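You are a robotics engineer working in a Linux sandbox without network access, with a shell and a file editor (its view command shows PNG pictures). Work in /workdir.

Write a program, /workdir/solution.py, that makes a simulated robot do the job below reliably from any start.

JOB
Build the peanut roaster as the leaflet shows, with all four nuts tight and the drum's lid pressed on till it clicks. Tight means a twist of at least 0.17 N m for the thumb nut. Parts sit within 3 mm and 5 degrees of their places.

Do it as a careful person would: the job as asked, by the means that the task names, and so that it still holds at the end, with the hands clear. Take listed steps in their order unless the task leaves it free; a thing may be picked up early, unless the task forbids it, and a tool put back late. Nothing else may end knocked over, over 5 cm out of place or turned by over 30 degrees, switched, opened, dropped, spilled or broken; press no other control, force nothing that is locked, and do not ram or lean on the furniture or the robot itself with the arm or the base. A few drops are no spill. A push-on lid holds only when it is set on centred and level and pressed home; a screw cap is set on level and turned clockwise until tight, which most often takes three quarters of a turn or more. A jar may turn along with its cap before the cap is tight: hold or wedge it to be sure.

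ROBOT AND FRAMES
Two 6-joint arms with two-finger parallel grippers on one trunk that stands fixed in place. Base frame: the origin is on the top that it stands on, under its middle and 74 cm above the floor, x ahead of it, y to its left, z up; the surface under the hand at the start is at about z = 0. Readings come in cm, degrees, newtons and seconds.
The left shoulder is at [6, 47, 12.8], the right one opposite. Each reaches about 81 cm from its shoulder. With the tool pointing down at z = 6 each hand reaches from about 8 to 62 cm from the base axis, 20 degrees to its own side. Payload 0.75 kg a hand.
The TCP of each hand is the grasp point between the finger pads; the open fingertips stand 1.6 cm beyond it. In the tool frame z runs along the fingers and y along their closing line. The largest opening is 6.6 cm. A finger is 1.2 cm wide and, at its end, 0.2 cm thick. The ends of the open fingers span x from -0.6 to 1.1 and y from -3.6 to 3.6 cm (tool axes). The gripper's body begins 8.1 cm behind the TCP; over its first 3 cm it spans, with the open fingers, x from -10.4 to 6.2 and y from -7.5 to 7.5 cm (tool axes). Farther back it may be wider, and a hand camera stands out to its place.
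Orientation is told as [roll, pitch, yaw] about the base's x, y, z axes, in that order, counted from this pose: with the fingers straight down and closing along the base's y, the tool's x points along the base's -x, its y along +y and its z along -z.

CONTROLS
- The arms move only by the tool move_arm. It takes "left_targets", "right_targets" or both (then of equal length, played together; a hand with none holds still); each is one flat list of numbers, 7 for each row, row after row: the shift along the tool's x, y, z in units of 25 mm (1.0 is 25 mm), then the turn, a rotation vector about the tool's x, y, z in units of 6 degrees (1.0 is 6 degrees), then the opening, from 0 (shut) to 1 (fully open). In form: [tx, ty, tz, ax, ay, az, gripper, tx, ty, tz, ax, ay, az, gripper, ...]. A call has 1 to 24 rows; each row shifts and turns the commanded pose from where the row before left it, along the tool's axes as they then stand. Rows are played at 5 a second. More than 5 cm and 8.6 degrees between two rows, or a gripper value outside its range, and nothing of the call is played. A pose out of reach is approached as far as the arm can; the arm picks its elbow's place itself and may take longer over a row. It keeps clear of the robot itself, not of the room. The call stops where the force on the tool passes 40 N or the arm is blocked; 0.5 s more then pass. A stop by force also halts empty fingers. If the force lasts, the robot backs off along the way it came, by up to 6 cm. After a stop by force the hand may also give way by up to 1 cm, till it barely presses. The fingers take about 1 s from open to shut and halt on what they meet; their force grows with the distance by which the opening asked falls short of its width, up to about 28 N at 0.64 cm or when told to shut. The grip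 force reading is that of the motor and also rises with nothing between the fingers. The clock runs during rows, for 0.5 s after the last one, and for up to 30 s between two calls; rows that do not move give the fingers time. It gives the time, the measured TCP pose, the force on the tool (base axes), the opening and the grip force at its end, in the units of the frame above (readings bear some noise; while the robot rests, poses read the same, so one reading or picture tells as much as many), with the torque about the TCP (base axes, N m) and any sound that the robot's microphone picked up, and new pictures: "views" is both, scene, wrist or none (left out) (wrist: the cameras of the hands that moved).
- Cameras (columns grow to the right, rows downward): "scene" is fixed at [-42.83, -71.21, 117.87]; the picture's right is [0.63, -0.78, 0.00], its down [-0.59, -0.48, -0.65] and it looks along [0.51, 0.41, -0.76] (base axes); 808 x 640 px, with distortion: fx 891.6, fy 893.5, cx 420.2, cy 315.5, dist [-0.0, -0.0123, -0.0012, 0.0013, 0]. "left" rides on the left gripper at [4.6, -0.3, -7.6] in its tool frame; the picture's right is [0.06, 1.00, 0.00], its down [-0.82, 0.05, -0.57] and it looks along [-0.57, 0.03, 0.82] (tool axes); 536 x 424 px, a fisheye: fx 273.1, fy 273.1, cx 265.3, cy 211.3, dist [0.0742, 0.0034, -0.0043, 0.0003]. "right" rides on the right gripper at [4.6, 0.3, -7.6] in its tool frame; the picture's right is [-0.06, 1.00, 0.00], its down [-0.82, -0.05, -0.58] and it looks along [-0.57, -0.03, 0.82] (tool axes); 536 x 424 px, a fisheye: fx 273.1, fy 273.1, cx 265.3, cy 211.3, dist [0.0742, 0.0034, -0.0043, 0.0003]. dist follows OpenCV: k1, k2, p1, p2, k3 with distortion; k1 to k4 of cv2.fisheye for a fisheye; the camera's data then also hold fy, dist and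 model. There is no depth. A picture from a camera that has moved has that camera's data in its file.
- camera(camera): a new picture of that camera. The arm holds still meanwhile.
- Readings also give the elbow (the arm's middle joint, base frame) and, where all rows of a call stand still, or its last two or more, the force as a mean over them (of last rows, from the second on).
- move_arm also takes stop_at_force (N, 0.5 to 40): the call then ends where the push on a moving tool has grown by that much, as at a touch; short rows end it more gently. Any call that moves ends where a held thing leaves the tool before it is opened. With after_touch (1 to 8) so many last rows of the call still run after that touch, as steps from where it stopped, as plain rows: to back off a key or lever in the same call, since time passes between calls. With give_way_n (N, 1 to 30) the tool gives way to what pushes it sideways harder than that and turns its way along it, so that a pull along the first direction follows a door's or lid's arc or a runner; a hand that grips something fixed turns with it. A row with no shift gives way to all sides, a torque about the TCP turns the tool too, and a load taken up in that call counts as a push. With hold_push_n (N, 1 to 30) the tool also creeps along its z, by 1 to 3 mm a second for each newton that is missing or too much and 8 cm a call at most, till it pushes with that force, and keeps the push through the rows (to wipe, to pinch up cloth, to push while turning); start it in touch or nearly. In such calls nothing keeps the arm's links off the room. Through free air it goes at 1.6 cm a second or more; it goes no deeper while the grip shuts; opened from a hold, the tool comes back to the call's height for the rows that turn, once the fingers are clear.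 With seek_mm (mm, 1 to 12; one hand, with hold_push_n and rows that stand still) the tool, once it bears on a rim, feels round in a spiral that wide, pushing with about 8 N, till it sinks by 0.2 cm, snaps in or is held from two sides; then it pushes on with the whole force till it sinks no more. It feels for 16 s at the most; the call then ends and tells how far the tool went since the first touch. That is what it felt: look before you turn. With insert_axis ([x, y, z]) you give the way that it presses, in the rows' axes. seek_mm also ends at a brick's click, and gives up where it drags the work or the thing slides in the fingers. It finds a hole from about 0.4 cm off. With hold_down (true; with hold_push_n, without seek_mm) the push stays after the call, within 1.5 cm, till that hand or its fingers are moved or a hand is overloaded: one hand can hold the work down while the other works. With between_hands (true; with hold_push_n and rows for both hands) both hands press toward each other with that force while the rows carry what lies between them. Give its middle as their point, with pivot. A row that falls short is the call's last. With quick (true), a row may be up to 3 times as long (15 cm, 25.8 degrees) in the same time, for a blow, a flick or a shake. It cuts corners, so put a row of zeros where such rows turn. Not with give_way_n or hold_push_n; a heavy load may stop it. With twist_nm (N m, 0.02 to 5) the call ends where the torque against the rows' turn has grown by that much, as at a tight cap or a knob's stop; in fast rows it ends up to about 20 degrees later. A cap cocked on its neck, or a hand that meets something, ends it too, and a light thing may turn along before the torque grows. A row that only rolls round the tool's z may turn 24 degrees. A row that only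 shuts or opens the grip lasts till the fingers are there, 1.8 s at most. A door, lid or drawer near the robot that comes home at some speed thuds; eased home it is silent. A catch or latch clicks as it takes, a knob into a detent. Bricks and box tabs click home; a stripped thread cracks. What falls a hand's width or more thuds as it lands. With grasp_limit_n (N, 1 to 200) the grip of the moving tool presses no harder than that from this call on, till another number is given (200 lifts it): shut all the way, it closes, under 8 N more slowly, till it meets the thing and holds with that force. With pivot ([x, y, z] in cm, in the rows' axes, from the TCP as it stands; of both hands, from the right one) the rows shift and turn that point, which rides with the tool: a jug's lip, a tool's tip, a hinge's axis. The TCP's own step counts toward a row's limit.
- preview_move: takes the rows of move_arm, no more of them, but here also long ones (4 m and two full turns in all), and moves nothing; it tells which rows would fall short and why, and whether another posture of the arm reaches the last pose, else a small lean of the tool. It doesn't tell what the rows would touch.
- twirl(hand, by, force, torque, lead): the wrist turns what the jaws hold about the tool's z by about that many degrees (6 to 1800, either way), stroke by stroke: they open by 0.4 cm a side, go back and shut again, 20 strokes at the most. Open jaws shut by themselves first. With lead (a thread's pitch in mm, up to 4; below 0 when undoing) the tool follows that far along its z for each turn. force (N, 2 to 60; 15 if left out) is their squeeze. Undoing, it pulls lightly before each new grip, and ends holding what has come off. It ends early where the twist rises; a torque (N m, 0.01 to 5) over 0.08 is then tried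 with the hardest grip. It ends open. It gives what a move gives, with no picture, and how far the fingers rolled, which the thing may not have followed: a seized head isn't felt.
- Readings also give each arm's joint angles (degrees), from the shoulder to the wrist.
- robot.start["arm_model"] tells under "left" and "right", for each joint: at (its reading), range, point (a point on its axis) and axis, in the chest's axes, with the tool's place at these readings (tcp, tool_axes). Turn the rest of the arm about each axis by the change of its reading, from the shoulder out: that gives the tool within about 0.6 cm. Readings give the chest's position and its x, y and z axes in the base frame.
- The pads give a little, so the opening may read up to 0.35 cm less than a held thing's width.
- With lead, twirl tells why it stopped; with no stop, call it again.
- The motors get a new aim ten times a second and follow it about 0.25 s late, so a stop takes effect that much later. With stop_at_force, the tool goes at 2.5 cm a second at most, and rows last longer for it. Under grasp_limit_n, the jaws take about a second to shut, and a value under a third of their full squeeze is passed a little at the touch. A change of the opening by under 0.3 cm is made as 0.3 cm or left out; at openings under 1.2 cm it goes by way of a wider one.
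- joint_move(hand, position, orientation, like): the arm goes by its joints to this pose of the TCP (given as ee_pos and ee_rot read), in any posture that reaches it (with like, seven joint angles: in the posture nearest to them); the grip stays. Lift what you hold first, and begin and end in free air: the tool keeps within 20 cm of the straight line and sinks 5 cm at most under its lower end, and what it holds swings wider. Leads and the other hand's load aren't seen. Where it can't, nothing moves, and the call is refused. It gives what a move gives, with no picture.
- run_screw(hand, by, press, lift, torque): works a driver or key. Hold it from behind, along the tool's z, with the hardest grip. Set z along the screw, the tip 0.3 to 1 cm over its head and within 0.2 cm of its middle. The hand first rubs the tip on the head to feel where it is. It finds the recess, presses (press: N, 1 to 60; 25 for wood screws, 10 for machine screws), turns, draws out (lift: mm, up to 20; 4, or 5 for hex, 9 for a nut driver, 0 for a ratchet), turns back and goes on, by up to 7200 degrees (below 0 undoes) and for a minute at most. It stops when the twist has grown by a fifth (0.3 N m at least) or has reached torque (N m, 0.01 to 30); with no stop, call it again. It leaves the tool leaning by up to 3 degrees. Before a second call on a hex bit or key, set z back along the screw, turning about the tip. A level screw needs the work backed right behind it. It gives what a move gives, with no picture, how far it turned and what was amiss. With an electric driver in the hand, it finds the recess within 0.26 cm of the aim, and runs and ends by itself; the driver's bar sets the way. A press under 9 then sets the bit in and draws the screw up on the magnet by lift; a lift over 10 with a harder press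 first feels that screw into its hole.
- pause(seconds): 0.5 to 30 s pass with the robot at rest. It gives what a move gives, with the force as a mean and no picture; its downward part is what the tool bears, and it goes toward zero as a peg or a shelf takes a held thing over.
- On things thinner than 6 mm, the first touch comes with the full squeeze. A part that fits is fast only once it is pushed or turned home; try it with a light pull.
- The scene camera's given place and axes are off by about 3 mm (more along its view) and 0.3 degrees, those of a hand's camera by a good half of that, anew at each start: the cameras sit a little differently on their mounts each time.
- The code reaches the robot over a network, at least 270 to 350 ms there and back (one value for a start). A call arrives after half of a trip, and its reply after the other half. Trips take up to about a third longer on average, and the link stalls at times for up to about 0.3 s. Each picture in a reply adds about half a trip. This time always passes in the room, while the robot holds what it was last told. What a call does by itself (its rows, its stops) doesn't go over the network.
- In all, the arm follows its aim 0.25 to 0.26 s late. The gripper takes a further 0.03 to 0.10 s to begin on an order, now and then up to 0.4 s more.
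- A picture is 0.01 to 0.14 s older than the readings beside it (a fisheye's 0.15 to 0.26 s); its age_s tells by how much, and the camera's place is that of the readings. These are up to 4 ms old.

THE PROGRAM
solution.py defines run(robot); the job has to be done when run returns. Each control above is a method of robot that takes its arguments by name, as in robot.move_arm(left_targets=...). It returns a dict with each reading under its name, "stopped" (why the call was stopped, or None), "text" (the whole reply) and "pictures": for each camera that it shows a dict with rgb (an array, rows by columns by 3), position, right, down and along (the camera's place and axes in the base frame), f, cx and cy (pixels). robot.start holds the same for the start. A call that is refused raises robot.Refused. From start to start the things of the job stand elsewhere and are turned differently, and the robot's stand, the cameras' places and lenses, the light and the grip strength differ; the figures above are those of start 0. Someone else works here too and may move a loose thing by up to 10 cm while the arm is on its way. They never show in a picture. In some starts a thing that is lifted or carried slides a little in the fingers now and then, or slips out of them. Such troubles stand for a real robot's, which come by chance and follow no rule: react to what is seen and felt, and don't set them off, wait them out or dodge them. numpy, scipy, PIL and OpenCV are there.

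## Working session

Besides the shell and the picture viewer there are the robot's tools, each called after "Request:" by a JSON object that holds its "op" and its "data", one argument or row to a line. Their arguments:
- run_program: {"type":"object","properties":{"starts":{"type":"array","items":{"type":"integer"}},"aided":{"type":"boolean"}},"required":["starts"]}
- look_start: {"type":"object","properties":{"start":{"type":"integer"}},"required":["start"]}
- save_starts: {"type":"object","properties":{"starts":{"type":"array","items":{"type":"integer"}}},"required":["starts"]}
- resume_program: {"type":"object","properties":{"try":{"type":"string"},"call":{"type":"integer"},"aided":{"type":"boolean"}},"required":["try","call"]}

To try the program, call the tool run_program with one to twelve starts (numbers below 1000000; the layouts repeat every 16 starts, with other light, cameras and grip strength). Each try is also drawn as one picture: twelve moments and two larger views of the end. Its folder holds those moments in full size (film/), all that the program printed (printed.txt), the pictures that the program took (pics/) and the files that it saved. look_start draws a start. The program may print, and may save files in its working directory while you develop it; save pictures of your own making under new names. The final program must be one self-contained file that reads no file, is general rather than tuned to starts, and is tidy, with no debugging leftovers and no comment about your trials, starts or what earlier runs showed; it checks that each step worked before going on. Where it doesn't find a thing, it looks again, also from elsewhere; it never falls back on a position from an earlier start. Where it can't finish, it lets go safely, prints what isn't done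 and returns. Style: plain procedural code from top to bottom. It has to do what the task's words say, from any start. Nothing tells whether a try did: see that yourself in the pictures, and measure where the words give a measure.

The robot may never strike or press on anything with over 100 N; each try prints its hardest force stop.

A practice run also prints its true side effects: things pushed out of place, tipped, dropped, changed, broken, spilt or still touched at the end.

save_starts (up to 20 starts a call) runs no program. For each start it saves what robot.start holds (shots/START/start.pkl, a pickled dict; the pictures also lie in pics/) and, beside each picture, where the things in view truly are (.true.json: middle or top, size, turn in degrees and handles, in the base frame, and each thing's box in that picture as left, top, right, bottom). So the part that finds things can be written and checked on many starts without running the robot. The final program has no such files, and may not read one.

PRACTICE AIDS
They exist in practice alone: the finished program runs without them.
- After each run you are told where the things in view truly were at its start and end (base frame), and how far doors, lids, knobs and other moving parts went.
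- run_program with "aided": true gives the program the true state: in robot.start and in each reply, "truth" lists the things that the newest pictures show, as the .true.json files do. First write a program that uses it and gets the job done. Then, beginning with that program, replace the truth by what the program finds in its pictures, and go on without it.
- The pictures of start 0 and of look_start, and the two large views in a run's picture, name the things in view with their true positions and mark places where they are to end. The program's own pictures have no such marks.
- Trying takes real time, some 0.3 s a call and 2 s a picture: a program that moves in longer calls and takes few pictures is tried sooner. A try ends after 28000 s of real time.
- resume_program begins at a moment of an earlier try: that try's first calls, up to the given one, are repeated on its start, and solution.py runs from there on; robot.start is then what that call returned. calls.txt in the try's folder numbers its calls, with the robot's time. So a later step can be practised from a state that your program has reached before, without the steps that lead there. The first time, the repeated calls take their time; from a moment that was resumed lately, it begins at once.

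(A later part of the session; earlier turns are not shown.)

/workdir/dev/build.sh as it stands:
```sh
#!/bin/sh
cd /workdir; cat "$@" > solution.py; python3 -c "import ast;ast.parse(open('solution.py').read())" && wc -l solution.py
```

```bash
cd /workdir && cat src/i_act.py dev/x1.py dev/cache.py dev/logwrap.py dev/mk.sh; cat runs/008_start0/notes.txt; ls runs/008_start0 runs/008_start0/pics
```

```text
# ---------------------------------------------------------------- the survey

SURVEY = np.array([[10, -15, 105, -20, 115, -15], [15, -15, 110, -25, 90, -60], [5, 25, 65, -20, 100, -85],
                   [25, -15, 110, -35, 65, -145], [35, 0, 95, 15, 105, 20], [50, 15, 75, -15, 60, -125],
                   [60, 15, 75, -10, 105, -30], [75, 10, 75, 0, 95, 75], [25, 30, 60, 35, 110, 70],
                   [25, 5, 100, 45, 60, 140], [55, -10, 95, 30, 65, 120]], float)
SURVEY_ORDER = {"left": (10, 9, 8, 7, 6, 5, 4, 0, 1, 2, 3, 0), "right": (0, 1, 2, 3, 0, 4, 5, 6, 7, 8, 9, 10)}


def survey():
    """Look over the table with both hands, calibrate them and find everything."""
    views = []
    drive({hand: [PARK * SIGNS[hand]] for hand in HANDS})
    for numbers in zip(*(SURVEY_ORDER[hand] for hand in HANDS)):
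        drive({hand: [SURVEY[number] * SIGNS[hand]] for hand, number in zip(HANDS, numbers)})
        views += [look(hand) for hand in HANDS]
    drive({hand: [PARK * SIGNS[hand]] for hand in HANDS})
    scene = look(None)
    things = WORLD["things"]
    things.append({"kind": "base", "pose": calibrate(views, scene), "seat": np.eye(4)})
    views.append(scene)
    WORLD["edge"] = find_table_edge(views)
    things.append(find_leaflet(views, things))
    things += [find_board("rack", -1, views, things), find_board("cradle", 1, views, things)]
    things += find_racked_panels(things[2], views, things)
    for kind, count in COUNTS.items():
        things += find_parts(kind, count - len(loose_parts(kind)), views, things)


# ---------------------------------------------------------------- carrying


def base():
    return WORLD["things"][0]


def carried_along():
    """Bring the poses of held parts up to date."""
    for hand, arm in ARMS.items():
        if arm["held"]:
            arm["held"]["part"]["pose"] = tool_now(hand) @ arm["held"]["grip"]


def check_grip(hand):
    """Raise Trouble where the part has left the fingers."""
    held = ARMS[hand]["held"]
    if held and width_now(hand) < held["shut"] - max(0.12, 0.3 * held["shut"]):
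        ARMS[hand]["held"] = None
        held["part"]["lost"] = True
        raise Trouble("the %s slipped out" % held["part"]["kind"])
    carried_along()


def make_way(hand, goals):
    """Send the other arm off where it stands near this one at any of these joint readings."""
    other = other_hand(hand)
    bodies = arm_bodies(other, read_joints(other))
    if min(clearance(arm_bodies(hand, q), bodies, 4) for q in goals) < 4:
        travel(other, PARK * SIGNS[other])


def travel(hand, goal, then=()):
    """Take the arm by a free way to the joint readings goal, and on through those in then."""
    if ARMS[hand]["astray"]:
        regain_aim(hand)
    try:
        corners = route(hand, goal)
    except Trouble:
        other = other_hand(hand)
        if ARMS[other]["held"] or np.abs(read_joints(other) - PARK * SIGNS[other]).max() < 5:
            raise
        move(other, route(other, PARK * SIGNS[other]), learnt=False)
        corners = route(hand, goal)
    ARMS[hand]["lag"] = np.zeros(6)
    arrived = move(hand, corners + list(then))
    check_grip(hand)
    if not arrived:
        raise Trouble("the %s arm was stopped: %s" % (hand, ROBOT["reply"]["stopped"]))
    learn_lag(hand, 0.6)


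def rise(hand, height, stride=2.0):
    """Lift the hand straight up, as far as it reaches, and then inward."""
    q, tool = read_joints(hand), tool_now(hand)
    corners = [lifted(hand, q, part * height) for part in (0.25, 0.5, 0.75, 1)]
    risen = move(hand, corners, stride, learnt=False)
    check_grip(hand)
    return risen and tool_now(hand)[2, 3] > tool[2, 3] + 0.5 * height


def known_but(*things):
    return [thing for thing in WORLD["things"] if not thing.get("lost") and not any(thing is other for other in things)]


def look_at_loose(hand, part):
    """Measure a loose part from the hand's camera above it; tells whether it is still there."""
    kind, view, known = part["kind"], look(hand), known_but(part)
    shape, colour = SHAPES[kind], evidence(view, COLOURS[kind], known)
    blockers = blockers_near(known, part["pose"][:3, 3], shape["radius"] + 4)
    starts = [part["pose"], slide_jointly([view], [colour], shape, part["pose"], 0.8, [0], blockers)[1]]
    fit = best_fit([view], shape, starts, [0.5, 0.5, 0.12, 3, 3, 5], blockers, prior=part["pose"])
    merit = fit["score"] + 0.3 * colour_fit([view], [colour], shape, fit["pose"])
    note("look", kind, "merit", merit, fit["score"], "moved", pose_step(inv(part["pose"]) @ fit["pose"]))
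    if merit > 0.5:
        part["pose"] = fit["pose"]
    return merit > 0.5


def close_on(hand, part, grasp):
    """Shut the fingers on the part and check that they have it."""
    set_fingers(hand, 0)
    note("shut", part["kind"], width_now(hand), ROBOT["reply"][hand + "_finger_force"])
    if not -0.45 < width_now(hand) - grasp["width"] < 0.4 or width_now(hand) < 0.04:
        set_fingers(hand, grasp["width"] + 1.5)
        return False
    grip = inv(tool_now(hand)) @ part["pose"]
    miss = pose_step(grip @ grasp["frame"])
    grip = step_pose(miss * [1, 0, 1, 0, 1, 0]) @ inv(grasp["frame"])
    ARMS[hand]["held"] = {"part": part, "grip": grip, "width": grasp["width"], "shut": width_now(hand), "final": grasp["final"]}
    return True


def pick(part, plan):
    """Take a loose part by the planned grasp and lift it."""
    hand, grasp = plan["hand"], plan["grasp"]
    ARMS[hand]["opening"] = OPEN
    low, obstacles = joints_to(hand, part["pose"] @ grasp["frame"]), surroundings()
    heights = [lifted(hand, low, height) for height in (6.5, 9, 12, 15)]
    above = next((q for q in heights if clearance(arm_bodies(hand, q), obstacles, 1) >= 1), heights[-1])
    make_way(hand, [low, above])
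    travel(hand, above)
    if not look_at_loose(hand, part):
        part["lost"] = True
        raise Trouble("the %s is not where it was" % part["kind"])
    tool = part["pose"] @ grasp["frame"]
    ARMS[hand]["opening"] = plan["opening"]
    move(hand, [joints_to(hand, shift(z=4.5) @ tool)] + line(hand, shift(z=4.5) @ tool, shift(z=3) @ tool), 1.2)
    learn_lag(hand, 0.6)
    for _ in range(3):
        move(hand, line(hand, shift(z=3) @ tool, tool), 1.0)
        miss = pose_step(inv(tool) @ tool_now(hand))
        note("reach", part["kind"], miss, ROBOT["reply"][hand + "_ft_force"])
        if abs(miss[0]) < 0.2 and abs(miss[1]) < 0.3 and abs(miss[2]) < 0.2:
            break
        learn_lag(hand, 0.7)
        move(hand, [joints_to(hand, shift(z=3) @ tool)], 1.5)
    taken = close_on(hand, part, grasp)
    rise(hand, 6)
    if not taken:
        raise Trouble("the fingers missed the %s" % part["kind"])
    part.pop("seat", None)


def let_go(hand, opening, height=LIFT + 1):
    carried_along()
    ARMS[hand]["held"] = None
    set_fingers(hand, opening)
    rise(hand, height)


def put_down(part, plan):
    """Set a held part down for a while."""
    hand = plan["hand"]
    tool = plan["target"] @ inv(ARMS[hand]["held"]["grip"])
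    above = joints_to(hand, shift(z=LIFT) @ tool)
    make_way(hand, [above, joints_to(hand, tool)])
    travel(hand, above)
    move(hand, line(hand, shift(z=LIFT) @ tool, shift(z=-0.25) @ tool), 1.0)
    check_grip(hand)
    let_go(hand, plan["release"])
    landed = plan["target"]
    part["pose"] = resting(part["kind"], spin(z=heading(landed[:3, 0])), apply(landed, SHAPES[part["kind"]]["middle"]), 0) if landed[2, 2] > 0.9 else landed


# ---------------------------------------------------------------- measuring at the roaster


def mounted():
    return [thing for thing in WORLD["things"] if "seat" in thing and not holder_of(thing)]


def watch_poses(hand, centre):
    """Tool poses from which the hand's camera looks at the centre, and their joint readings."""
    cameras = []
    for azimuth in range(0, 360, 20):
        for elevation in (25, 40, 55):
            for distance in (19, 24, 30):
                facing = shift(*centre) @ spin(z=azimuth) @ spin(y=-elevation) @ shift(x=distance) @ spin(y=-90) @ spin(z=90)
                cameras += [facing @ spin(z=roll) @ spin(x=-14) for roll in range(0, 360, 45)]
    tools = np.array(cameras) @ inv(ARMS[hand]["mount"])
    return tools, joints_to(hand, tools)


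def post_watcher(holder, part, frame, ways):
    """Put the free hand where its camera sees the part at this pose and stays clear of the holder at the joint readings ways."""
    hand, shape = other_hand(holder), SHAPES[part["kind"]]
    points = apply(frame, shape["skin"][::max(1, len(shape["skin"]) // 60)])
    points = np.vstack([points, points - ENTRY[part["kind"]] * 0.3 * UP - UP * HOVER])
    centre, tool = points.mean(axis=0), true_tool(ARMS[holder]["errors"], holder, ways[0])
    ARMS[hand]["opening"] = OPEN
    tools, joints = watch_poses(hand, centre)
    tools, joints = np.vstack([tools, [tool_now(hand)]]), np.vstack([joints, read_joints(hand)])
    eyes = (tools @ ARMS[hand]["mount"])[:, :3, 3]
    sight = unit(centre - eyes)
    costs = 0.3 * strain(joints, tools) + norm(centre - eyes, axis=1) / 10 - 1.0 * np.minimum(np.abs(sight @ tool[:3, 1]), 0.7)
    costs += np.minimum(np.abs(joints - joints[-1]).max(axis=1) / 60, 0.5) + np.abs(joints - joints[-1]).max(axis=1) / 300
    near, arm = surroundings(), [each for q in ways for each in arm_bodies(holder, q)]
    hiding = finger_frames(tool, ARMS[holder]["held"]["width"]) + [(PALM, tool)] + blockers_near(mounted(), centre, 10)

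    def hindrance(number):
        view = {"camera": tools[number] @ ARMS[hand]["mount"], "robot": finger_frames(tools[number], OPEN), **ARMS[hand]["optics"]}
        shown = np.mean(in_picture(view, pixels_of(view, points), 25) & unhidden(view, points, hiding))
        bodies = arm_bodies(hand, joints[number])
        return 4 * (1 - shown) if shown > 0.1 and clearance(bodies, near, 2.5) >= 2.5 and clearance(bodies, arm, 3) >= 3 else np.inf

    _, at = cheapest(costs, hindrance, slack=0.9)
    if at and at[0] < len(tools) - 1:
        travel(hand, joints[at])
    return bool(at)


def register(views, blockers):
    """Find the roaster in the views, and set their cameras right by it."""
    things = mounted()
    whole = joined([(SHAPES[thing["kind"]], thing["seat"]) for thing in things if thing["kind"] != "drum"])
    blockers = blockers + [(SHAPES["drum"], thing["pose"]) for thing in things if thing["kind"] == "drum"]
    starts = [base()["pose"], slide_jointly(views, [None] * len(views), whole, base()["pose"], 1.2, [0], blockers)[1]]
    fit = best_fit(views, whole, starts[norm(starts[0] - starts[1]) < 0.2:], [1, 1, 0.003, 0.01, 0.01, 3], blockers, spreads=(4, 3, 2, 1.5))
    note("base", fit["score"], pose_step(inv(base()["pose"]) @ fit["pose"])[[0, 1, 5]])
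    for thing in things:
        thing["pose"] = fit["pose"] @ thing["seat"]
    for view in views:
        own = fit_shape([view], whole, fit["pose"], [0.15, 0.15, 0.15, 0.25, 0.25, 0.25], blockers, (3, 2, 1.5, 1, 1, 1))
        note("  cam", view["hand"], own["score"], round(own["length"]), pose_step(inv(fit["pose"]) @ own["pose"]))
        view["camera"] = fit["pose"] @ inv(own["pose"]) @ view["camera"]
    return fit["score"]


def measure_held(hand, views):
    """Find how the part lies in the fingers."""
    held, tool = ARMS[hand]["held"], tool_now(hand)
    part, expected = held["part"], tool @ held["grip"]
    shape, blockers = SHAPES[part["kind"]], blockers_near(known_but(held["part"]), expected[:3, 3], 12)
    maps = [evidence(view, COLOURS[part["kind"]], known_but(part)) for view in views]
    tip = tool @ shift(0.35, 0, 1)
    swivelled = [tip @ spin(y=angle) @ inv(tip) @ expected for angle in (0, -5, 5, -10, 10, -18, 18, -30, 30)]
    slid = sorted((slide_jointly(views, maps, shape, frame, 0.7, (-0.6, -0.3, 0, 0.3, 0.6), blockers) for frame in swivelled), key=lambda found: -found[0])
    fit = best_fit(views, shape, [expected] + [frame for _, frame in slid[:2]], [0.6, 0.3, 0.6, 4, 10, 4], blockers, axes=tool[:3, :3], prior=expected)
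    note("held", part["kind"], fit["score"], round(fit["length"]), "grip change", pose_step(inv(tip) @ fit["pose"] @ inv(expected) @ tip))
    held["grip"], part["pose"] = inv(tool) @ fit["pose"], fit["pose"]
    return fit["score"]


def refit(views, thing, doubt=(0.2, 0.2, 0.2, 2, 2, 2)):
    """Measure a thing on the roaster anew."""
    blockers = blockers_near(known_but(thing), thing["pose"][:3, 3], 12)
    return fit_shape(views, SHAPES[thing["kind"]], thing["pose"], doubt, blockers, (2, 2, 1.5, 1, 1, 1))


def seat_now(kind, seat, views):
    """Where a part of this kind is to go, by the thing that takes it."""
    wanted = base()["pose"] @ seat
    hosts = [thing for thing in mounted() if thing["kind"] == HOSTS.get(kind, "base")]
    hosts = hosts if kind == "drum" else sorted(hosts, key=lambda thing: norm(thing["pose"][:3, 3] - wanted[:3, 3]))[:1]
    frames = [refit(views, host)["pose"] @ inv(host.get("meant", np.eye(4))) @ seat for host in hosts]
    if kind == "drum":
        ends = [apply(frame, apply(inv(seat) @ host["meant"], [0, 0, 1.18])) for frame, host in zip(frames, hosts)]
        return pose(np.mean(ends, axis=0), wanted[:3, :3]) @ spin(z=wrap(heading(ends[0] - ends[1]) - heading(wanted[:3, 0]), 180))
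    return frames[0] if kind == "lid" else pose(frames[0][:3, 3]) @ spin(z=heading(frames[0][:3, 0]))


HOVER = 1.0
ENTRY = {"pan": 0.3, "bar": 0.6, "long": 5.2, "short": 5.2, "bridge": 2.0, "nut": 1.25, "bearing": 2.25, "drum": 2.0, "lid": 0.9}
HOSTS = {"bar": "pan", "bearing": "bridge", "drum": "bearing", "lid": "drum"}


def nearest_target(kind, seat, frame):
    """The pose in the seat that takes the least turn from this one."""
    if kind in ("nut", "lid"):
        swing = np.cross(frame[:3, 2], seat[:3, 2])
        return pose(seat[:3, 3], spin(*np.degrees(np.arcsin(norm(swing))) * unit(swing))[:3, :3] @ frame[:3, :3])
    return max(targets_for(kind, seat), key=lambda target: np.trace(target[:3, :3].T @ frame[:3, :3]))


def observe(hand, seat, watched=True):
    """Look at the held part and its seat; gives the pose that the part is to have."""
    part = ARMS[hand]["held"]["part"]
    carried_along()
    views = [look(hand)] + [look(other_hand(hand))] * watched
    register(views, [(SHAPES[part["kind"]], part["pose"])])
    measure_held(hand, views)
    target = nearest_target(part["kind"], seat_now(part["kind"], seat, views), part["pose"])
    note("  off", pose_step(inv(target) @ part["pose"]))
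    return target


def offset(hand, target):
    carried_along()
    return pose_step(inv(target) @ ARMS[hand]["held"]["part"]["pose"])


def insert(part, plan, seat):
    hand, kind = plan["hand"], part["kind"]
    held, entry = ARMS[hand]["held"], ENTRY[kind]
    def tool_for(target, height): return shift(z=height) @ target @ inv(held["grip"])
    target = plan["target"]
    hover = joints_to(hand, tool_for(target, entry + HOVER))
    above = lifted(hand, hover, 3.5)
    make_way(hand, [hover, above])
    watched = post_watcher(hand, part, shift(z=entry + HOVER) @ target, [hover, above, lifted(hand, hover, 7), joints_to(hand, tool_for(target, 0))])
    travel(hand, above)
    move(hand, [hover], 1.2); learn_lag(hand, 0.6)
    target = observe(hand, seat, watched)
    if norm(offset(hand, target)[3:]) > 2.5:
        move(hand, [joints_to(hand, tool_for(target, entry + 3)), joints_to(hand, tool_for(target, entry + HOVER))], 1.2); learn_lag(hand, 0.6)
        target = observe(hand, seat, watched)
    for i in range(4):
        move(hand, [joints_to(hand, tool_for(target, entry + 2.5)), joints_to(hand, tool_for(target, entry + 0.45))], 1.2); learn_lag(hand, 0.6)
        e = offset(hand, target); note("align", e)
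        if norm(e[:2]) < 0.05: break
    move(hand, [joints_to(hand, tool_for(target, entry - 0.9))], 0.4)
    e = offset(hand, target); note("down", e, ROBOT["reply"][hand + "_ft_force"])
    if e[2] > entry - min(0.35, 0.6 * entry) and kind != "pan":
        axis = (tool_now(hand)[:3, :3].T @ -UP).tolist()
        r = call("move_arm", views="none", **{hand + "_targets": [0, 0, 0, 0, 0, 0, 0] * 3}, hold_push_n=8, seek_mm=4, insert_axis=axis)
        lose_aim(hand); note("seek", offset(hand, target), r["text"][:400])
    target = observe(hand, seat, watched)
    e = offset(hand, target)
    if e[2] > entry - min(0.25, 0.5 * entry):
        note("FAILED", kind); print("failed", kind); rise(hand, 3); return False
    if e[2] > 0.1:
        move(hand, line(hand, tool_now(hand), shift(z=-e[2] - 0.4) @ tool_now(hand)), 0.8)
        note("home", offset(hand, target), ROBOT["reply"][hand + "_ft_force"])
    let_go(hand, plan["release"])
    part["pose"] = target
    views = [look(hand), look(other_hand(hand))]
    register(views, [(SHAPES[kind], target)])
    target = nearest_target(kind, seat_now(kind, seat, views), target); part["pose"] = target
    fit = refit(views, part, (0.3, 0.3, 0.3, 3, 3, 3))
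    note("RESULT", kind, fit["score"], pose_step(inv(target) @ fit["pose"]))
    part.update(pose=fit["pose"], seat=inv(base()["pose"]) @ fit["pose"], meant=nearest_target(kind, seat, inv(base()["pose"]) @ fit["pose"]))
    return True


def run(robot):
    import os
    connect(robot)
    cached_survey()
    for kind, seat in seats_in_order()[:7]:
        targets = targets_for(kind, base()["pose"] @ seat)
        part, plan = easiest(kind, targets)
        if not plan.get("final"): note("skip", kind); continue
        note("PICK", kind, plan["hand"], part["pose"][:3, 3])
        pick(part, plan)
        plan = plan_for(part, targets)
        if not insert(part, plan, seat) and not insert(part, plan, seat): return


def cached_survey():
    import pickle, os, hashlib
    s = ROBOT["reply"]
    key = hashlib.md5(repr([list(s["pictures"][c]["position"]) for c in ("scene", "left", "right")] + [s["pictures"]["scene"]["f"]]).encode()).hexdigest()[:10]
    f = "/workdir/cache/%s.pkl" % key
    if os.path.exists(f):
        w, arms, hues = pickle.load(open(f, "rb"))
        WORLD.update(w); TABLE_HUES.update(hues)
        for h in HANDS: ARMS[h].update(arms[h])
        drive({hand: [PARK * SIGNS[hand]] for hand in HANDS})
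    else:
        survey()
        data = (WORLD, {h: {k: ARMS[h][k] for k in ("mount", "errors")} for h in HANDS}, TABLE_HUES)
        pickle.dump(data, open("survey.pkl", "wb"))
        try: pickle.dump(data, open(f, "wb"))
        except Exception as e: print("no cache", e)
    print(key, " ".join("%s%.2f" % (t["kind"][:3], t.get("merit", 0)) for t in WORLD["things"]))


# ---- development log
import pickle, time, traceback
DEVLOG = {"calls": [], "notes": []}
class Logged:
    def __init__(self, robot):
        self.robot, self.start, self.Refused = robot, robot.start, robot.Refused
        DEVLOG["start"] = self.strip(robot.start)
    def strip(self, r):
        return dict(r, pictures={c: {k: v for k, v in p.items() if k != "rgb"} for c, p in (r.get("pictures") or {}).items()})
    def __getattr__(self, name):
        def f(**kw):
            try:
                r = getattr(self.robot, name)(**kw)
            except self.Refused as e:
                DEVLOG["calls"].append((name, kw, {"refused": str(e)})); note("REFUSED", name, str(e)[:300]); raise
            DEVLOG["calls"].append((name, kw, self.strip(r)))
            if r.get("stopped"): note("STOPPED", name, r["stopped"])
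            return r
        return f
def note(*words):
    np.set_printoptions(suppress=True, linewidth=250, precision=2)
    line = "[%d %.0fs] " % (len(DEVLOG["calls"]), ROBOT["reply"]["time"]) + " ".join(("%.2f" % w) if isinstance(w, float) else str(w) for w in words)
    DEVLOG["notes"].append(line)
    with open("notes.txt", "a") as f: f.write(line + "\n")
real_run = run
def run(robot):
    t0 = time.time()
    try:
        real_run(Logged(robot))
    except Exception:
        print(traceback.format_exc()[-1500:])
    finally:
        pickle.dump(DEVLOG, open("log.pkl", "wb")); print("real %.0f cpu %.0f" % (time.time() - t0, time.process_time()))
#!/bin/sh
cd /workdir; dev/build.sh src/[a-i]_*.py dev/cache.py "$@" dev/logwrap.py
[39 58s] PICK pan left [32.04 45.1   0.76]
[41 92s] look pan merit 1.03 0.70 moved [ 0.07 -0.03  0.03  0.32  0.29  0.06]
[43 96s] reach pan [-0.06 -0.1  -0.12  0.36  0.15  0.07] [0.9, -0.5, 2.5]
[44 98s] shut pan 0.24 27.60
runs/008_start0:
calls.txt
film
film.png
log.pkl
notes.txt
pics
printed.txt
solution.py
survey.pkl

runs/008_start0/pics:
000_left.json
000_left.png
000_right.json
000_right.png
000_scene.json
000_scene.png
003_left.json
003_left.png
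005_right.json
005_right.png
007_left.json
007_left.png
008_right.json
008_right.png
011_left.json
011_left.png
012_right.json
012_right.png
014_left.json
014_left.png
015_right.json
015_right.png
019_left.json
019_left.png
020_right.json
020_right.png
022_left.json
022_left.png
023_right.json
023_right.png
026_left.json
026_left.png
027_right.json
027_right.png
029_left.json
029_left.png
030_right.json
030_right.png
033_left.json
033_left.png
034_right.json
034_right.png
037_left.json
037_left.png
038_right.json
038_right.png
040_left.json
040_left.png
041_right.json
041_right.png
044_left.json
044_left.png
045_right.json
045_right.png
047_scene.json
047_scene.png
050_left.json
050_left.png
062_left.json
062_left.png
063_right.json
063_right.png
```

```bash
cd /workdir && cat src/g_find.py dev/load.py; cat runs/008_start4/notes.txt; cat runs/008_start0/calls.txt | tail -30
```

```text
# ---------------------------------------------------------------- finding things by colour and outline

COLOURS = {"base": "dark", "bar": "dark", "pan": "steel", "drum": "steel", "long": "blue", "short": "blue", "bridge": "red",
           "bearing": "brass", "nut": "brass", "lid": "brass", "cradle": "wood", "rack": "wood", "leaflet": "paper"}
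# Limits of the logarithms of red over green, blue over green and green, counted from those of the table.
HUES = {"dark": (0.035, 0.24, -0.16, 0.14, -9, -0.36), "steel": (0.04, 0.17, -0.12, 0.1, -0.65, 9),
        "blue": (-9, 0.03, 0.12, 9, -9, 9), "red": (0.5, 9, -0.3, 9, -9, 9), "brass": (0.1, 9, -9, -0.54, -9, 9),
        "wood": (0.17, 0.45, -0.52, -0.14, -9, 9), "paper": (0.04, 0.2, -0.15, 0.1, 0.05, 9),
        "table": (-0.1, 0.04, -0.08, 0.06, -0.9, 9)}
FIXTURES = ("base", "cradle", "rack", "leaflet")
RESTS = {"bar": [np.eye(4), spin(x=90), spin(x=-90), spin(x=180)], "pan": [np.eye(4)],
         "long": [np.eye(4), spin(x=90), spin(x=-90)], "short": [np.eye(4), spin(x=90), spin(x=-90)],
         "bridge": [np.eye(4), spin(x=86), spin(x=-86)], "lid": [np.eye(4), spin(x=135)],
         "bearing": [np.eye(4), spin(x=180)] + [spin(x=turn) for turn in (-90, 90)] + [spin(y=turn) for turn in (-90, 90)],
         "nut": [spin(x=turn) for turn in range(-135, 181, 45)],
         "drum": [spin(x=roll) for roll in (0, -25, 25, -55, 55)]}
COUNTS = {"drum": 1, "pan": 1, "long": 2, "short": 2, "bridge": 2, "lid": 1, "bearing": 2, "nut": 4, "bar": 4}
FLOOR = np.stack(np.meshgrid(np.arange(0, 72, 0.5), np.arange(-68, 68, 0.5), 0.0, indexing="ij"), axis=-1)[:, :, 0]


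def hue_of(view):
    levels = np.log(cv2.GaussianBlur(view["lens"]["rgb"].astype(np.float32), (0, 0), 0.8) + 8)
    return cv2.transform(levels, np.float32([[1, -1, 0], [0, -1, 1], [0, 1, 0]]))


def learn_table_colour(views):
    """Note how one camera shows the table, which fills most of its views."""
    points, samples = FLOOR[20::4, 20:-20:4].reshape(-1, 3), []
    for view in views:
        pixels = pixels_of(view, points)
        x, y = pixels[in_picture(view, pixels, 20) & unhidden(view, points, ())].astype(int).T
        samples.append(hue_of(view)[y, x])
    samples = np.vstack(samples)
    greenish = samples[samples[:, 0] < np.percentile(samples[:, 0], 45)]
    alike = np.abs(samples - np.median(greenish, axis=0))[:, :2].max(axis=1) < 0.04
    TABLE_HUES[views[0]["hand"]] = np.median(samples[alike], axis=0)


def colour_map(view, colour):
    """From 0 to 1, how well each pixel has this colour."""
    if "colours" not in view:
        hue, view["colours"] = hue_of(view) - TABLE_HUES[view["hand"]], {}
        for name, limits in HUES.items():
            margin = np.minimum(hue - np.float32(limits[::2]), np.float32(limits[1::2]) - hue) / np.float32([0.04, 0.05, 0.25])
            view["colours"][name] = (255 * np.clip(0.5 + margin.min(axis=2), 0, 1)).astype(np.uint8)
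    return view["colours"][colour] / np.float32(255)


def evidence(view, colour, known):
    """1 where the view shows this colour, -1 where it shows another, 0 where it shows the robot or a known thing."""
    covered = view.setdefault("covered", {})
    if "robot" not in covered:
        robot = view["robot"] + [(ARM_FOOT, shift(*SHOULDERS[hand][:2])) for hand in HANDS]
        covered["robot"] = np.any([grown(silhouette(view, *item), 3) for item in robot], axis=0)
    blind = covered["robot"].copy()
    for thing in known:
        key = thing["pose"].tobytes()
        if COLOURS[thing["kind"]] != "wood":
            if key not in covered:
                outline = grown(silhouette(view, SHAPES[thing["kind"]], thing["pose"]), 2) > 0
                covered[key] = outline & ((colour_map(view, COLOURS[thing["kind"]]) > 0.2) | (thing["kind"] in ("leaflet", "drum")))
            blind |= covered[key]
    return (2 * colour_map(view, colour) - 1) * ~blind


def agreement(views, maps, height):
    """For each place over the floor plan, how far the views agree that it has the colour."""
    sums, weights = 0, 0.7
    for view, colour in zip(views, maps):
        pixels = pixels_of(view, FLOOR + [0, 0, height]).astype(np.float32)
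        votes = cv2.remap(colour, pixels, None, cv2.INTER_LINEAR) * in_picture(view, pixels, 12)
        sums, weights = sums + votes, weights + np.abs(votes)
    return sums / weights


def find_table_edge(views):
    """How far to the left the table goes."""
    table = agreement(views, [evidence(view, "table", []) for view in views], 0)[30:-10].mean(axis=0)
    return FLOOR[0, np.argmax(np.cumsum(np.where(FLOOR[0, :, 1] < 50, 1, table))), 1]


def spots(views, maps, known, heights, size, count):
    """The places on the table where a patch of about this size has the colour, the best first."""
    usable = (FLOOR[..., 1] < WORLD["edge"]) & (np.min([norm(FLOOR - SHOULDERS[hand], axis=2) for hand in HANDS], axis=0) < 70)
    usable &= norm(FLOOR, axis=2) > 7
    for leaflet in (thing for thing in known if thing["kind"] == "leaflet"):
        x, y, _ = np.moveaxis(apply(inv(leaflet["pose"]), FLOOR), 2, 0)
        usable &= (x < -0.5) | (np.abs(y) > 21.5)
    layers = [np.maximum(agreement(views, maps, height), 0) * usable for height in heights]
    layers = [cv2.GaussianBlur(layer, (0, 0), size) - 0.7 * cv2.GaussianBlur(layer, (0, 0), 2.5 * size) for layer in layers]
    best, level, found = np.max(layers, axis=0), np.argmax(layers, axis=0), []
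    while len(found) < count and best.max() > 0.03:
        at = np.unravel_index(best.argmax(), best.shape)
        found.append(FLOOR[at] + [0, 0, heights[level[at]]])
        best[norm(FLOOR - FLOOR[at], axis=2) < 1 + min(1.5 * size, 2.5)] = 0
    return found


def best_views(views, place, radius, count):
    """The numbers of the views that show most of a ball round the place."""
    points = place + radius * 0.7 * box(-1, 1, -1, 1, 0, 0.3)
    worth = [np.mean(in_picture(view, pixels_of(view, points), 10) & unhidden(view, points, ())) ** 2
             * view["lens"]["f"] * (view["camera"][2, 3] - place[2]) / np.sum((view["camera"][:3, 3] - place) ** 2) for view in views]
    return [i for i in np.argsort(worth)[::-1][:count] if worth[i] > 0.5]


def colour_fit(views, maps, shape, frame):
    """How far the colour fills the shape's outline and stops there."""
    sums = np.zeros((2, 2))
    for view, colour in zip(views, maps):
        inside = silhouette(view, shape, frame)
        for row, mask in zip(sums, (inside, grown(inside, 4) - grown(inside, 1))):
            votes = colour[mask > 0]
            row += votes.sum(), np.abs(votes).sum() + 0.15 * len(votes) + 1
    return sums[0, 0] / sums[0, 1] - 0.5 * sums[1, 0] / sums[1, 1]


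def resting(kind, turn, place, ground):
    """The pose of a thing turned so, with its middle over the place and its lowest point (the drum: its axis) at this height."""
    corners = np.zeros((1, 3)) if kind == "drum" else apply(turn, SHAPES[kind]["corners"])
    x, y, _ = (corners.min(axis=0) + corners.max(axis=0)) / 2
    return shift(place[0] - x, place[1] - y, ground - corners[:, 2].min()) @ turn


def blockers_near(things, place, reach):
    return [(SHAPES[thing["kind"]], thing["pose"]) for thing in things
            if norm(apply(thing["pose"], SHAPES[thing["kind"]]["middle"]) - place) < reach + SHAPES[thing["kind"]]["radius"]]


def squared(kind, frame):
    """The same pose, with a round part turned about its own axis till its x axis lies level."""
    if kind not in ("nut", "lid") or frame[2, 2] > 0.995:
        return frame
    level = unit(np.cross(UP, frame[:3, 2]))
    return pose(frame[:3, 3], np.c_[level, np.cross(frame[:3, 2], level), frame[:3, 2]])


def judge(kind, frame, views, maps, known, spreads=(3, 2, 2, 1.5, 1, 1)):
    """Fit a thing of this kind from a pose near its own, and tell how convincing that is."""
    shape = SHAPES[kind]
    doubt = [1, 1, 0.03, 0.1, 0.1, 5] if kind in FIXTURES else [1, 1, 1, 12, 12, 12]
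    fit = fit_shape(views, shape, frame, doubt, blockers_near(known, frame[:3, 3], shape["radius"] + 8), spreads)
    fit["pose"] = squared(kind, fit["pose"])
    sunk = max(0.0, -0.3 - apply(fit["pose"], shape["corners"])[:, 2].min())
    return dict(fit, kind=kind, merit=fit["score"] + 0.3 * colour_fit(views, maps, shape, fit["pose"]) - 0.2 * sunk - 0.04 * (fit["pose"][2, 2] < -0.4))


def search_near(kind, place, views, maps, known, turns, grounds):
    """The likeliest pose of a thing of this kind near the place."""
    shape = SHAPES[kind]
    chosen = best_views(views, place, min(shape["radius"], 8), 10 if kind == "drum" else 6)
    if not chosen:
        return {"merit": -1.0}
    views, maps, rises = [views[i] for i in chosen], [maps[i] for i in chosen], np.array(grounds) - grounds[0]
    rough = [slide_jointly(views[:4], maps, shape, resting(kind, turn, place, grounds[0]), 1 + min(0.45 * shape["radius"], 4), rises)
             for turn in turns]
    fine, twist = [], min(20 / shape["radius"], 5)
    for _, frame in sorted(rough, key=lambda found: -found[0])[:6]:
        middle = apply(frame, shape["middle"])
        turned = [shift(*middle) @ spin(z=yaw) @ shift(*-middle) @ frame for yaw in (-twist, 0, twist)]
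        fine.append(max((slide_jointly(views, maps, shape, start, 1.3, (-0.5, 0, 0.5)) for start in turned), key=lambda found: found[0]))
    fits = [judge(kind, frame, views, maps, known) for _, frame in sorted(fine, key=lambda found: -found[0])[:3]]
    best = max(fits, key=lambda fit: fit["merit"])
    if kind == "drum":
        best = max(best, judge(kind, best["pose"] @ spin(z=180), views, maps, known), key=lambda fit: fit["merit"])
    return best


def turns_of(kind):
    """The ways in which a part may lie."""
    step = 30 if kind in ("nut", "lid") else 15 if kind == "bearing" else 10
    round_about = kind in ("nut", "lid")
    return [spin(z=yaw) @ rest for rest in RESTS[kind] for yaw in range(0, 360 if kind == "lid" else 180, step)
            if yaw == 0 or not round_about or abs(rest[2, 2]) < 0.99]


def find_parts(kind, count, views, known, hints=()):
    """Up to so many parts of a kind that are none of the known things."""
    shape, found, tried = SHAPES[kind], [], {}
    heights = {"drum": (5, 8), "long": (0.5, 2.5, 4.5), "short": (0.5, 2.5, 4.5)}.get(kind, (0.8, 1.7, 2.6))
    size = 1.3 if kind == "bar" else 0.6 * shape["radius"] ** 0.8
    grounds = (4.3, 5.3, 6.5, 7.8) if kind == "drum" else (0, 0.5, 1)
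    while len(found) < count:
        maps = [evidence(view, COLOURS[kind], known + found) for view in views]
        best = {"merit": FOUND - 0.08 * (kind == "drum")}
        for place in list(hints) + spots(views, maps, known, heights, size, count - len(found) + 7):
            key = tuple(place)
            if key not in tried:
                tried[key] = search_near(kind, place, views, maps, known + found, turns_of(kind), grounds)
            fit = tried[key]
            if fit["merit"] > best["merit"] and is_apart(fit, known + found):
                best = fit
            if best["merit"] > SURE - 0.15 * (kind == "drum"):
                break
        if "pose" not in best:
            break
        found.append(best)
    return found


def is_apart(thing, others):
    """Whether the thing does not lie deep in one of the others."""
    shape = SHAPES[thing["kind"]]
    for other in others:
        points = apply(inv(other["pose"]) @ thing["pose"], shape["skin"])
        if np.mean(depth_outside(SHAPES[other["kind"]], points) < (0.15 if COLOURS[other["kind"]] == COLOURS[thing["kind"]] else -0.1)) > 0.4:
            return False
    return True


def find_board(kind, side, views, known):
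    """The wooden board on this side."""
    maps = [evidence(view, "wood", known) for view in views]
    wood = ((agreement(views, maps, 1) > -0.3) * (side * FLOOR[..., 1] > 0)).astype(np.float32)
    offsets, guesses = FLOOR[:101, :101] - FLOOR[50, 50], []
    for yaw in range(-45, 45):
        beyond = (np.abs(apply(spin(z=-yaw), offsets)) - SHAPES[kind]["corners"].max(axis=0))[..., :2].max(axis=2)
        merits = cv2.filter2D(wood, -1, (np.clip(-2 * beyond, -1, 1) * (np.abs(beyond) < 3)).astype(np.float32), borderType=cv2.BORDER_CONSTANT)
        guesses.append((merits.max(), pose(FLOOR[np.unravel_index(merits.argmax(), merits.shape)]) @ spin(z=yaw)))
    frame = max(guesses, key=lambda guess: guess[0])[1]
    chosen = best_views(views, frame[:3, 3], 10, 8)
    views, maps = [views[i] for i in chosen], [maps[i] for i in chosen]
    return judge(kind, slide_jointly(views, maps, SHAPES[kind], frame, 0.6, [0])[1], views, maps, known)


def find_leaflet(views, known):
    maps = [evidence(view, "paper", known) for view in views]
    return search_near("leaflet", np.array([60.0, 1, 12]), views, maps, known, [spin(z=yaw) for yaw in range(-20, 21, 4)], [0])


def find_racked_panels(rack, views, known):
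    """The panels that stand in the rack's slots."""
    panels = [{"kind": kind, "pose": rack["pose"] @ shift(x, y, 1)} for kind, x, y in RACK_SLOTS]
    for _ in range(2):
        for number, panel in enumerate(panels):
            others = known + panels[:number] + panels[number + 1:]
            near = [views[i] for i in best_views(views, panel["pose"][:3, 3] + 3 * UP, 6, 6)]
            maps = [evidence(view, "blue", others) for view in near]
            blockers = blockers_near(others, panel["pose"][:3, 3], 12)
            frame = slide_jointly(near, maps, SHAPES[panel["kind"]], panel["pose"], 0.6, [0], blockers)[1]
            panels[number] = judge(panel["kind"], frame, near, maps, others)
    return [panel for panel in panels if panel["merit"] > FOUND - 0.08]


TABLE_HUES = {}
FOUND, SURE = 0.58, 0.78
exec(open('/workdir/dev/off.py').read())
exec(open('/workdir/src/e_move.py').read())
def load_run(name):
    """-> log, list of (call number, camera, picture, reply before)"""
    d=f'/workdir/runs/{name}'
    L=pickle.load(open(d+'/log.pkl','rb'))
    files={c:sorted(glob.glob(f'{d}/pics/*_{c}.png'),key=lambda f:int(os.path.basename(f).split('_')[0])) for c in ('left','right','scene')}
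    def rgb(n,c):
        f=files[c].pop(0)
        return cv2.imread(f)[:,:,::-1].copy()
    for c,p in L['start']['pictures'].items(): p['rgb']=rgb(0,c)
    out=[];last=L['start']
    for i,(nm,kw,r) in enumerate(L['calls']):
        if 'time' in r: last=r
        for c,p in (r.get('pictures') or {}).items():
            p['rgb']=rgb(i+1,c);out.append((i+1,c,p,last,r))
    return L,out
class Fake:
    def __init__(s,start): s.start=start
def survey_views(name):
    L,P=load_run(name);connect(Fake(L['start']));V=[]
    for n,c,p,last,r in P:
        ROBOT['reply']=last;V.append(dict(view_from(None if c=='scene' else c,p),n=n,truth=r.get('truth')))
    return L,V
DEBUG=True
def truth_pose(t):
    return t
KINDS={'roaster base':'base','ash pan':'pan','grate bar':'bar','long side panel':'long','short end panel':'short','red bridge':'bridge','brass bearing':'bearing','roasting drum':'drum','thumb nut':'nut'}
def truth_pose(t):
    k=KINDS[t['name']];yaw=t['yaw']+(90 if k in('bridge','bearing') else 0)
    return k,pose(t['centre'])@spin(z=yaw)@shift(*-SHAPES[k]['middle'])
def calibrated(st):
    L,V=survey_views(f'007_start{st}');B,A,C=pickle.load(open(f'/tmp/cal/{st}.pkl','rb'))
    for h in HANDS: ARMS[h]['mount'],ARMS[h]['errors']=A[h]
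    V[-1]['camera']=C
    for v in V: aim_view(v)
    return B,V
def ortho(V,z,x,y,k=8,frame=np.eye(4),best=None):
    Y,X=np.meshgrid(np.arange(y[1],y[0],-1/k),np.arange(x[1],x[0],-1/k));P=apply(frame,np.stack([X,Y,0*Y+z],-1));ims=[];ws=[]
    for v in V:
        if not v['hand']: continue
        px=pixels_of(v,P).astype(np.float32);m=np.zeros((424,536),np.uint8)
        for s,f in v['robot']: m|=silhouette(v,s,f)
        m=cv2.dilate(m,np.ones((9,9),np.uint8))
        ok=in_picture(v,px,8)&(cv2.remap(m,px,None,cv2.INTER_NEAREST)==0)
        im=cv2.remap(v['lens']['rgb'],px,None,cv2.INTER_CUBIC).astype(np.float32)
        d=v['camera'][:3,3]-P;w=(d[...,2]/norm(d,axis=-1)**2)**6*ok
        ims.append(im);ws.append(w)
    ims=np.array(ims);ws=np.array(ws)
    return ((ims*ws[...,None]).sum(0)/(ws.sum(0)[...,None]+1e-30)).astype(np.uint8)
def grid(im,x,y,k,step=5):
    im=np.ascontiguousarray(im)
    for a in range(int(np.ceil(x[0]/step))*step,int(x[1]),step):
        r=int((x[1]-a)*k);cv2.line(im,(0,r),(8,r),(255,255,0));cv2.putText(im,str(a),(10,r+4),0,0.35,(255,255,0))
    for a in range(int(np.ceil(y[0]/step))*step,int(y[1]),step):
        c=int((y[1]-a)*k);cv2.line(im,(c,0),(c,8),(255,255,0));cv2.putText(im,str(a),(c-8,20),0,0.35,(255,255,0))
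    return im
def crop_at(v,P,size,out=360,items=(),gamma=0.8):
    """virtual pinhole view centred on P, world up is up"""
    eye=v['camera'][:3,3];f=unit(P-eye);r=unit(np.cross(f,UP));d=np.cross(f,r);dist=norm(P-eye)
    a=(np.arange(out)-out/2+.5)*size/out;U,W=np.meshgrid(a,a)
    px=pixels_of(v,P+U[...,None]*r+W[...,None]*d).astype(np.float32)
    im=cv2.remap((255*(v['lens']['rgb']/255.)**gamma).astype(np.uint8),px,None,cv2.INTER_CUBIC)
    for s,T,col in items:
        X=apply(T,s['points'][visible_edges(v,s,T)])-eye
        for p in np.c_[X@r,X@d]/(X@f)[:,None]*dist*out/size+out/2-.5: cv2.circle(im,(int(p[0]*16),int(p[1]*16)),12,col,-1,cv2.LINE_AA,4)
    return im
def seeing(V,P,n=4):
    c=[v for v in V if v['hand'] and in_picture(v,pixels_of(v,P[None]),30)[0] and unhidden(v,P[None],[])[0]]
    return sorted(c,key=lambda v:norm(v['camera'][:3,3]-P))[:n]
COL={'rack':(0,255,0),'cradle':(0,255,0),'leaflet':(0,255,0),'base':(0,255,0),'long':(255,255,0),'short':(0,255,255),'bar':(255,0,255),'drum':(255,0,0)}
def show(V,W,P,size,n=3,out=360):
    P=np.array(P,float);it=[(SHAPES[t['kind']],t['pose'],COL.get(t['kind'],(255,255,255))) for t in W if norm(t['pose'][:3,3]-P)<size]
    return [crop_at(v,P,size,out,it) for v in seeing(V,P,n)]
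def world(st): return pickle.load(open(f'/tmp/cal/w{st}.pkl','rb'))
[39 64s] PICK pan left [35.37 38.8   1.01]
[41 97s] look pan merit 0.92 0.55 moved [ 0.   -0.04  0.03 -0.34 -0.52 -0.06]
[43 101s] reach pan [-0.02 -0.01 -0.05 -0.14 -0.16 -0.13] [1.1, -0.1, 1.2]
[44 103s] shut pan 0.25 32.80
22 33.5 s camera
23 36.9 s move_arm
24 37.3 s camera
25 37.7 s camera
26 40.9 s move_arm
27 41.3 s camera
28 41.8 s camera
29 44.2 s move_arm
30 44.5 s camera
31 45.0 s camera
32 48.4 s move_arm
33 48.7 s camera
34 49.1 s camera
35 54.1 s move_arm
36 54.4 s camera
37 54.9 s camera
38 58.5 s move_arm
39 58.8 s camera
40 92.3 s move_arm
41 92.7 s camera
42 94.7 s move_arm
43 96.3 s move_arm
44 97.7 s move_arm
45 99.5 s move_arm
46 105.8 s move_arm
47 112.0 s move_arm
48 114.7 s move_arm
49 116.3 s move_arm
50 116.6 s camera
51 117.1 s camera
```

```bash
cd /workdir && sed -i 's/starts\[norm(starts\[0\] - starts\[1\]) < 0.2:\]/starts[int(norm(starts[0] - starts[1]) < 0.2):]/' src/i_act.py && dev/mk.sh dev/x1.py && python -c "import ast;ast.parse(open('solution.py').read())" && cat dev/build.sh dev/off.py dev/util.py; ls cache
```

```text
1860 solution.py
#!/bin/sh
cd /workdir; cat "$@" > solution.py; python3 -c "import ast;ast.parse(open('solution.py').read())" && wc -l solution.py
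import sys,pickle,time,glob,os
sys.path.insert(0,'/workdir/dev')
from util import sheet
for f in ('a_geom','b_models','c_kin','d_see'): exec(open(f'/workdir/src/{f}.py').read())
np.set_printoptions(suppress=True,linewidth=200,precision=2)
def precise(r,h):
    T=read_tool(r,h);q0=joints_for(h,T);s=[1]*6 if h=='right' else [-1,1,1,-1,1,-1]
    qr=np.delete(r[h+'_joint angles'],2)*s
    def res(q):
        F=joint_frames(h,q);d=pose_step(inv(T)@F[-1])
        return np.r_[d[:3]/0.01,d[3:]/0.1,(F[2][:3,3]-r[h+'_elbow'])/0.03,(q-qr)/0.12]
    return least_squares(res,q0).x
def draw(view,items,scale=2,crop=None,gamma=0.65,blockers=()):
    im=(255*(view['lens']['rgb']/255.)**gamma).astype(np.uint8)
    im=cv2.resize(im,None,fx=scale,fy=scale,interpolation=cv2.INTER_CUBIC)
    allp=[]
    for shape,T,col in items:
        idx=visible_edges(view,shape,T,blockers)
        px=pixels_of(view,apply(T,shape['points'][idx]));allp.append(px)
        for p in (px+0.5)*scale-0.5: cv2.circle(im,(int(round(p[0]*16)),int(round(p[1]*16))),10,col,-1,cv2.LINE_AA,4)
    if crop=='auto':
        a=np.vstack(allp);lo=np.maximum(a.min(0)-12,0);hi=a.max(0)+12;crop=(lo[0],lo[1],hi[0],hi[1])
    if crop is not None: im=im[int(crop[1]*scale):int(crop[3]*scale),int(crop[0]*scale):int(crop[2]*scale)]
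    return im
def topview(p,z=0,x=(-10,85),y=(-85,80),k=4,C=None):
    C=camera_pose(p) if C is None else C
    Y,Xg=np.meshgrid(np.arange(y[1],y[0],-1/k),np.arange(x[1],x[0],-1/k))
    px=project(dict(p,model=p.get('model','pinhole')),apply(inv(C),np.stack([Xg,Y,0*Y+z],-1))).astype(np.float32)
    return cv2.remap(p['rgb'],px,None,cv2.INTER_LINEAR)
import pickle, cv2, numpy as np, sys
def pics(run):
    L=pickle.load(open(f'/workdir/runs/{run}/log.pkl','rb'))
    out=[];last=L[0][2]
    for tag,cmd,r in L:
        if 'time' in r: last=r
        if tag.startswith('pic'):
            c=tag.split()[1]
            out.append(dict(tag=tag,cam=c,pic=r['pictures'][c],truth=r.get('truth'),read=last,cmd=cmd))
    return out
def sheet(ims,path,cols=3,scale=1.0,gamma=1.0,labels=None,flip=True):
    o=[]
    for i,im in enumerate(ims):
        im=im[::-1,::-1,::-1] if flip else im[:,:,::-1]
        im=cv2.resize(np.ascontiguousarray(im),None,fx=scale,fy=scale,interpolation=cv2.INTER_CUBIC)
        if gamma!=1: im=(255*(im/255.)**gamma).astype(np.uint8)
        if labels is not None: cv2.putText(im,str(labels[i]),(8,22),0,0.6,(0,255,255),2)
        o.append(im)
    H=max(i.shape[0] for i in o);W=max(i.shape[1] for i in o)
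    o=[cv2.copyMakeBorder(i,0,H-i.shape[0],0,W-i.shape[1],0) for i in o]
    while len(o)%cols: o.append(np.zeros_like(o[0]))
    cv2.imwrite(path,np.vstack([np.hstack(o[i:i+cols]) for i in range(0,len(o),cols)]))
93927d0bf3.pkl
a92f91ab59.pkl
```

Request:
{"op": "run_program", "data": {
  "starts": [0,4],
  "aided": true
}}

```text
start 0: the program ran to its end; ended at 301 s after 167 calls; force stops 0; side effects: none; picture: runs/009_start0/film.png
truly, at the start (base frame, cm): roaster base middle [31.5, -2.0, 4.1], turned -90.0 degrees; ash pan middle [32.7, 45.4, 1.7], turned 82.0 degrees; grate bar middle [35.3, -18.5, 1.0], turned -14.0 degrees; grate bar middle [26.4, -44.2, 2.0], turned 29.0 degrees; grate bar middle [23.8, -18.3, 1.0], turned -152.0 degrees; grate bar middle [20.4, -35.0, 1.0], turned -90.0 degrees; long side panel middle [42.0, -22.4, 3.6], turned 0.0 degrees; short end panel middle [43.0, -30.0, 3.6], turned 0.0 degrees; red bridge middle [28.5, -55.0, 3.0], turned 62.0 degrees; brass bearing middle [30.6, 13.9, 2.4], turned -4.0 degrees; long side panel middle [42.0, -26.2, 3.6], turned 0.0 degrees; short end panel middle [43.0, -33.8, 3.6], turned 0.0 degrees; red bridge middle [43.2, -40.5, 4.0], turned 106.0 degrees; brass bearing middle [35.2, 17.0, 2.4], turned -90.0 degrees; roasting drum middle [46.5, 26.9, 7.6], turned -90.0 degrees; thumb nut middle [25.9, 16.9, 1.8], turned 33.0 degrees
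truly, at the end (base frame, cm): roaster base middle [31.5, -2.0, 4.1], turned -90.0 degrees; ash pan middle [31.5, -2.0, 2.0], turned -90.0 degrees; grate bar middle [31.6, -6.8, 3.0], turned -180.0 degrees; grate bar middle [31.5, 2.8, 3.0], turned 0.0 degrees; grate bar middle [31.4, -3.6, 3.0], turned -180.0 degrees; grate bar middle [31.6, -0.3, 3.0], turned -180.0 degrees; long side panel middle [37.3, -2.0, 3.6], turned 90.0 degrees; short end panel middle [43.0, -30.0, 3.6], turned 0.0 degrees; red bridge middle [28.5, -55.0, 3.0], turned 62.0 degrees; brass bearing middle [30.6, 13.9, 2.4], turned -4.0 degrees; long side panel middle [25.7, -1.6, 7.0], turned 90.0 degrees; short end panel middle [43.0, -33.8, 3.6], turned 0.0 degrees; red bridge middle [43.2, -40.5, 4.0], turned 106.0 degrees; brass bearing middle [35.2, 17.0, 2.4], turned -90.0 degrees; roasting drum middle [46.5, 26.9, 7.6], turned -90.0 degrees; thumb nut middle [25.9, 16.9, 1.8], turned 33.0 degrees
2 4080364 True
a92f91ab59 bas0.00 lea0.84 rac0.65 cra0.74 lon0.76 lon0.75 sho0.76 sho0.74 dru0.72 pan0.93 bri0.95 bri0.93 lid0.82 bea0.87 bea0.85 nut0.89 nut0.86 nut0.85 nut0.82 bar0.83 bar0.98 bar0.94 bar0.91
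real 528 cpu 27

start 4: the program ran to its end; ended at 24 s after 11 calls; force stops 0; side effects: none; picture: runs/009_start4/film.png
truly, at the start (base frame, cm): roaster base middle [32.2, 0.3, 4.1], turned -87.0 degrees; ash pan middle [35.2, 38.8, 2.0], turned -90.0 degrees; grate bar middle [26.5, -40.2, 2.0], turned 35.0 degrees; grate bar middle [19.0, -23.6, 1.6], turned -137.0 degrees; grate bar middle [47.9, -47.2, 1.0], turned 164.0 degrees; grate bar middle [18.2, -13.5, 1.0], turned 6.0 degrees; long side panel middle [42.0, -17.4, 3.6], turned 0.0 degrees; short end panel middle [43.0, -25.0, 3.6], turned 0.0 degrees; red bridge middle [39.7, -33.7, 4.0], turned -85.0 degrees; brass bearing middle [18.9, 37.4, 1.4], turned 88.0 degrees; long side panel middle [42.0, -21.2, 3.6], turned 0.0 degrees; short end panel middle [43.0, -28.8, 3.6], turned 0.0 degrees; red bridge middle [48.5, -38.1, 4.0], turned -94.0 degrees; brass bearing middle [35.2, 22.0, 2.4], turned -90.0 degrees; roasting drum middle [46.5, 31.9, 7.6], turned -90.0 degrees; thumb nut middle [34.1, 50.5, 0.8], turned -9.0 degrees
truly, at the end (base frame, cm): roaster base middle [32.2, 0.3, 4.1], turned -87.0 degrees; ash pan middle [30.0, 38.6, 2.9], turned -85.0 degrees; grate bar middle [26.5, -40.2, 2.0], turned 35.0 degrees; grate bar middle [19.0, -23.6, 1.6], turned -137.0 degrees; grate bar middle [47.9, -47.2, 1.0], turned 164.0 degrees; grate bar middle [18.2, -13.5, 1.0], turned 6.0 degrees; long side panel middle [42.0, -17.4, 3.6], turned 0.0 degrees; short end panel middle [43.0, -25.0, 3.6], turned 0.0 degrees; red bridge middle [39.7, -33.7, 4.0], turned -85.0 degrees; brass bearing middle [18.9, 37.4, 1.4], turned 88.0 degrees; long side panel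 middle [42.0, -21.2, 3.6], turned 0.0 degrees; short end panel middle [43.0, -28.8, 3.6], turned 0.0 degrees; red bridge middle [48.5, -38.1, 4.0], turned -94.0 degrees; brass bearing middle [35.2, 22.0, 2.4], turned -90.0 degrees; roasting drum middle [46.5, 31.9, 7.6], turned -90.0 degrees; thumb nut middle [34.1, 50.5, 0.8], turned -9.0 degrees
2 4080364 True
93927d0bf3 bas0.00 lea0.78 rac0.69 cra0.67 lon0.70 lon0.69 sho0.71 sho0.80 dru0.73 pan0.91 bri0.89 bri0.93 lid0.80 bea0.82 bea0.80 nut0.80 nut0.84 nut0.90 nut0.81 bar1.01 bar0.99 bar0.89 bar0.98
Traceback (most recent call last):
  File "solution.py", line 1856, in run
    real_run(Logged(robot))
    ~~~~~~~~^^^^^^^^^^^^^^^
  File "solution.py", line 1825, in run
    if not insert(part, plan, seat) and not insert(part, plan, seat): return
           ~~~~~~^^^^^^^^^^^^^^^^^^
  File "solution.py", line 1779, in insert
    travel(hand, above)
    ~~~~~~^^^^^^^^^^^^^
  File "solution.py", line 1525, in travel
    check_grip(hand)
    ~~~~~~~~~~^^^^^^
  File "solution.py", line 1499, in check_grip
    raise Trouble("the %s slipped out" % held["part"]["kind"])
<run_path>.Trouble: the pan slipped out

real 31 cpu 2
```

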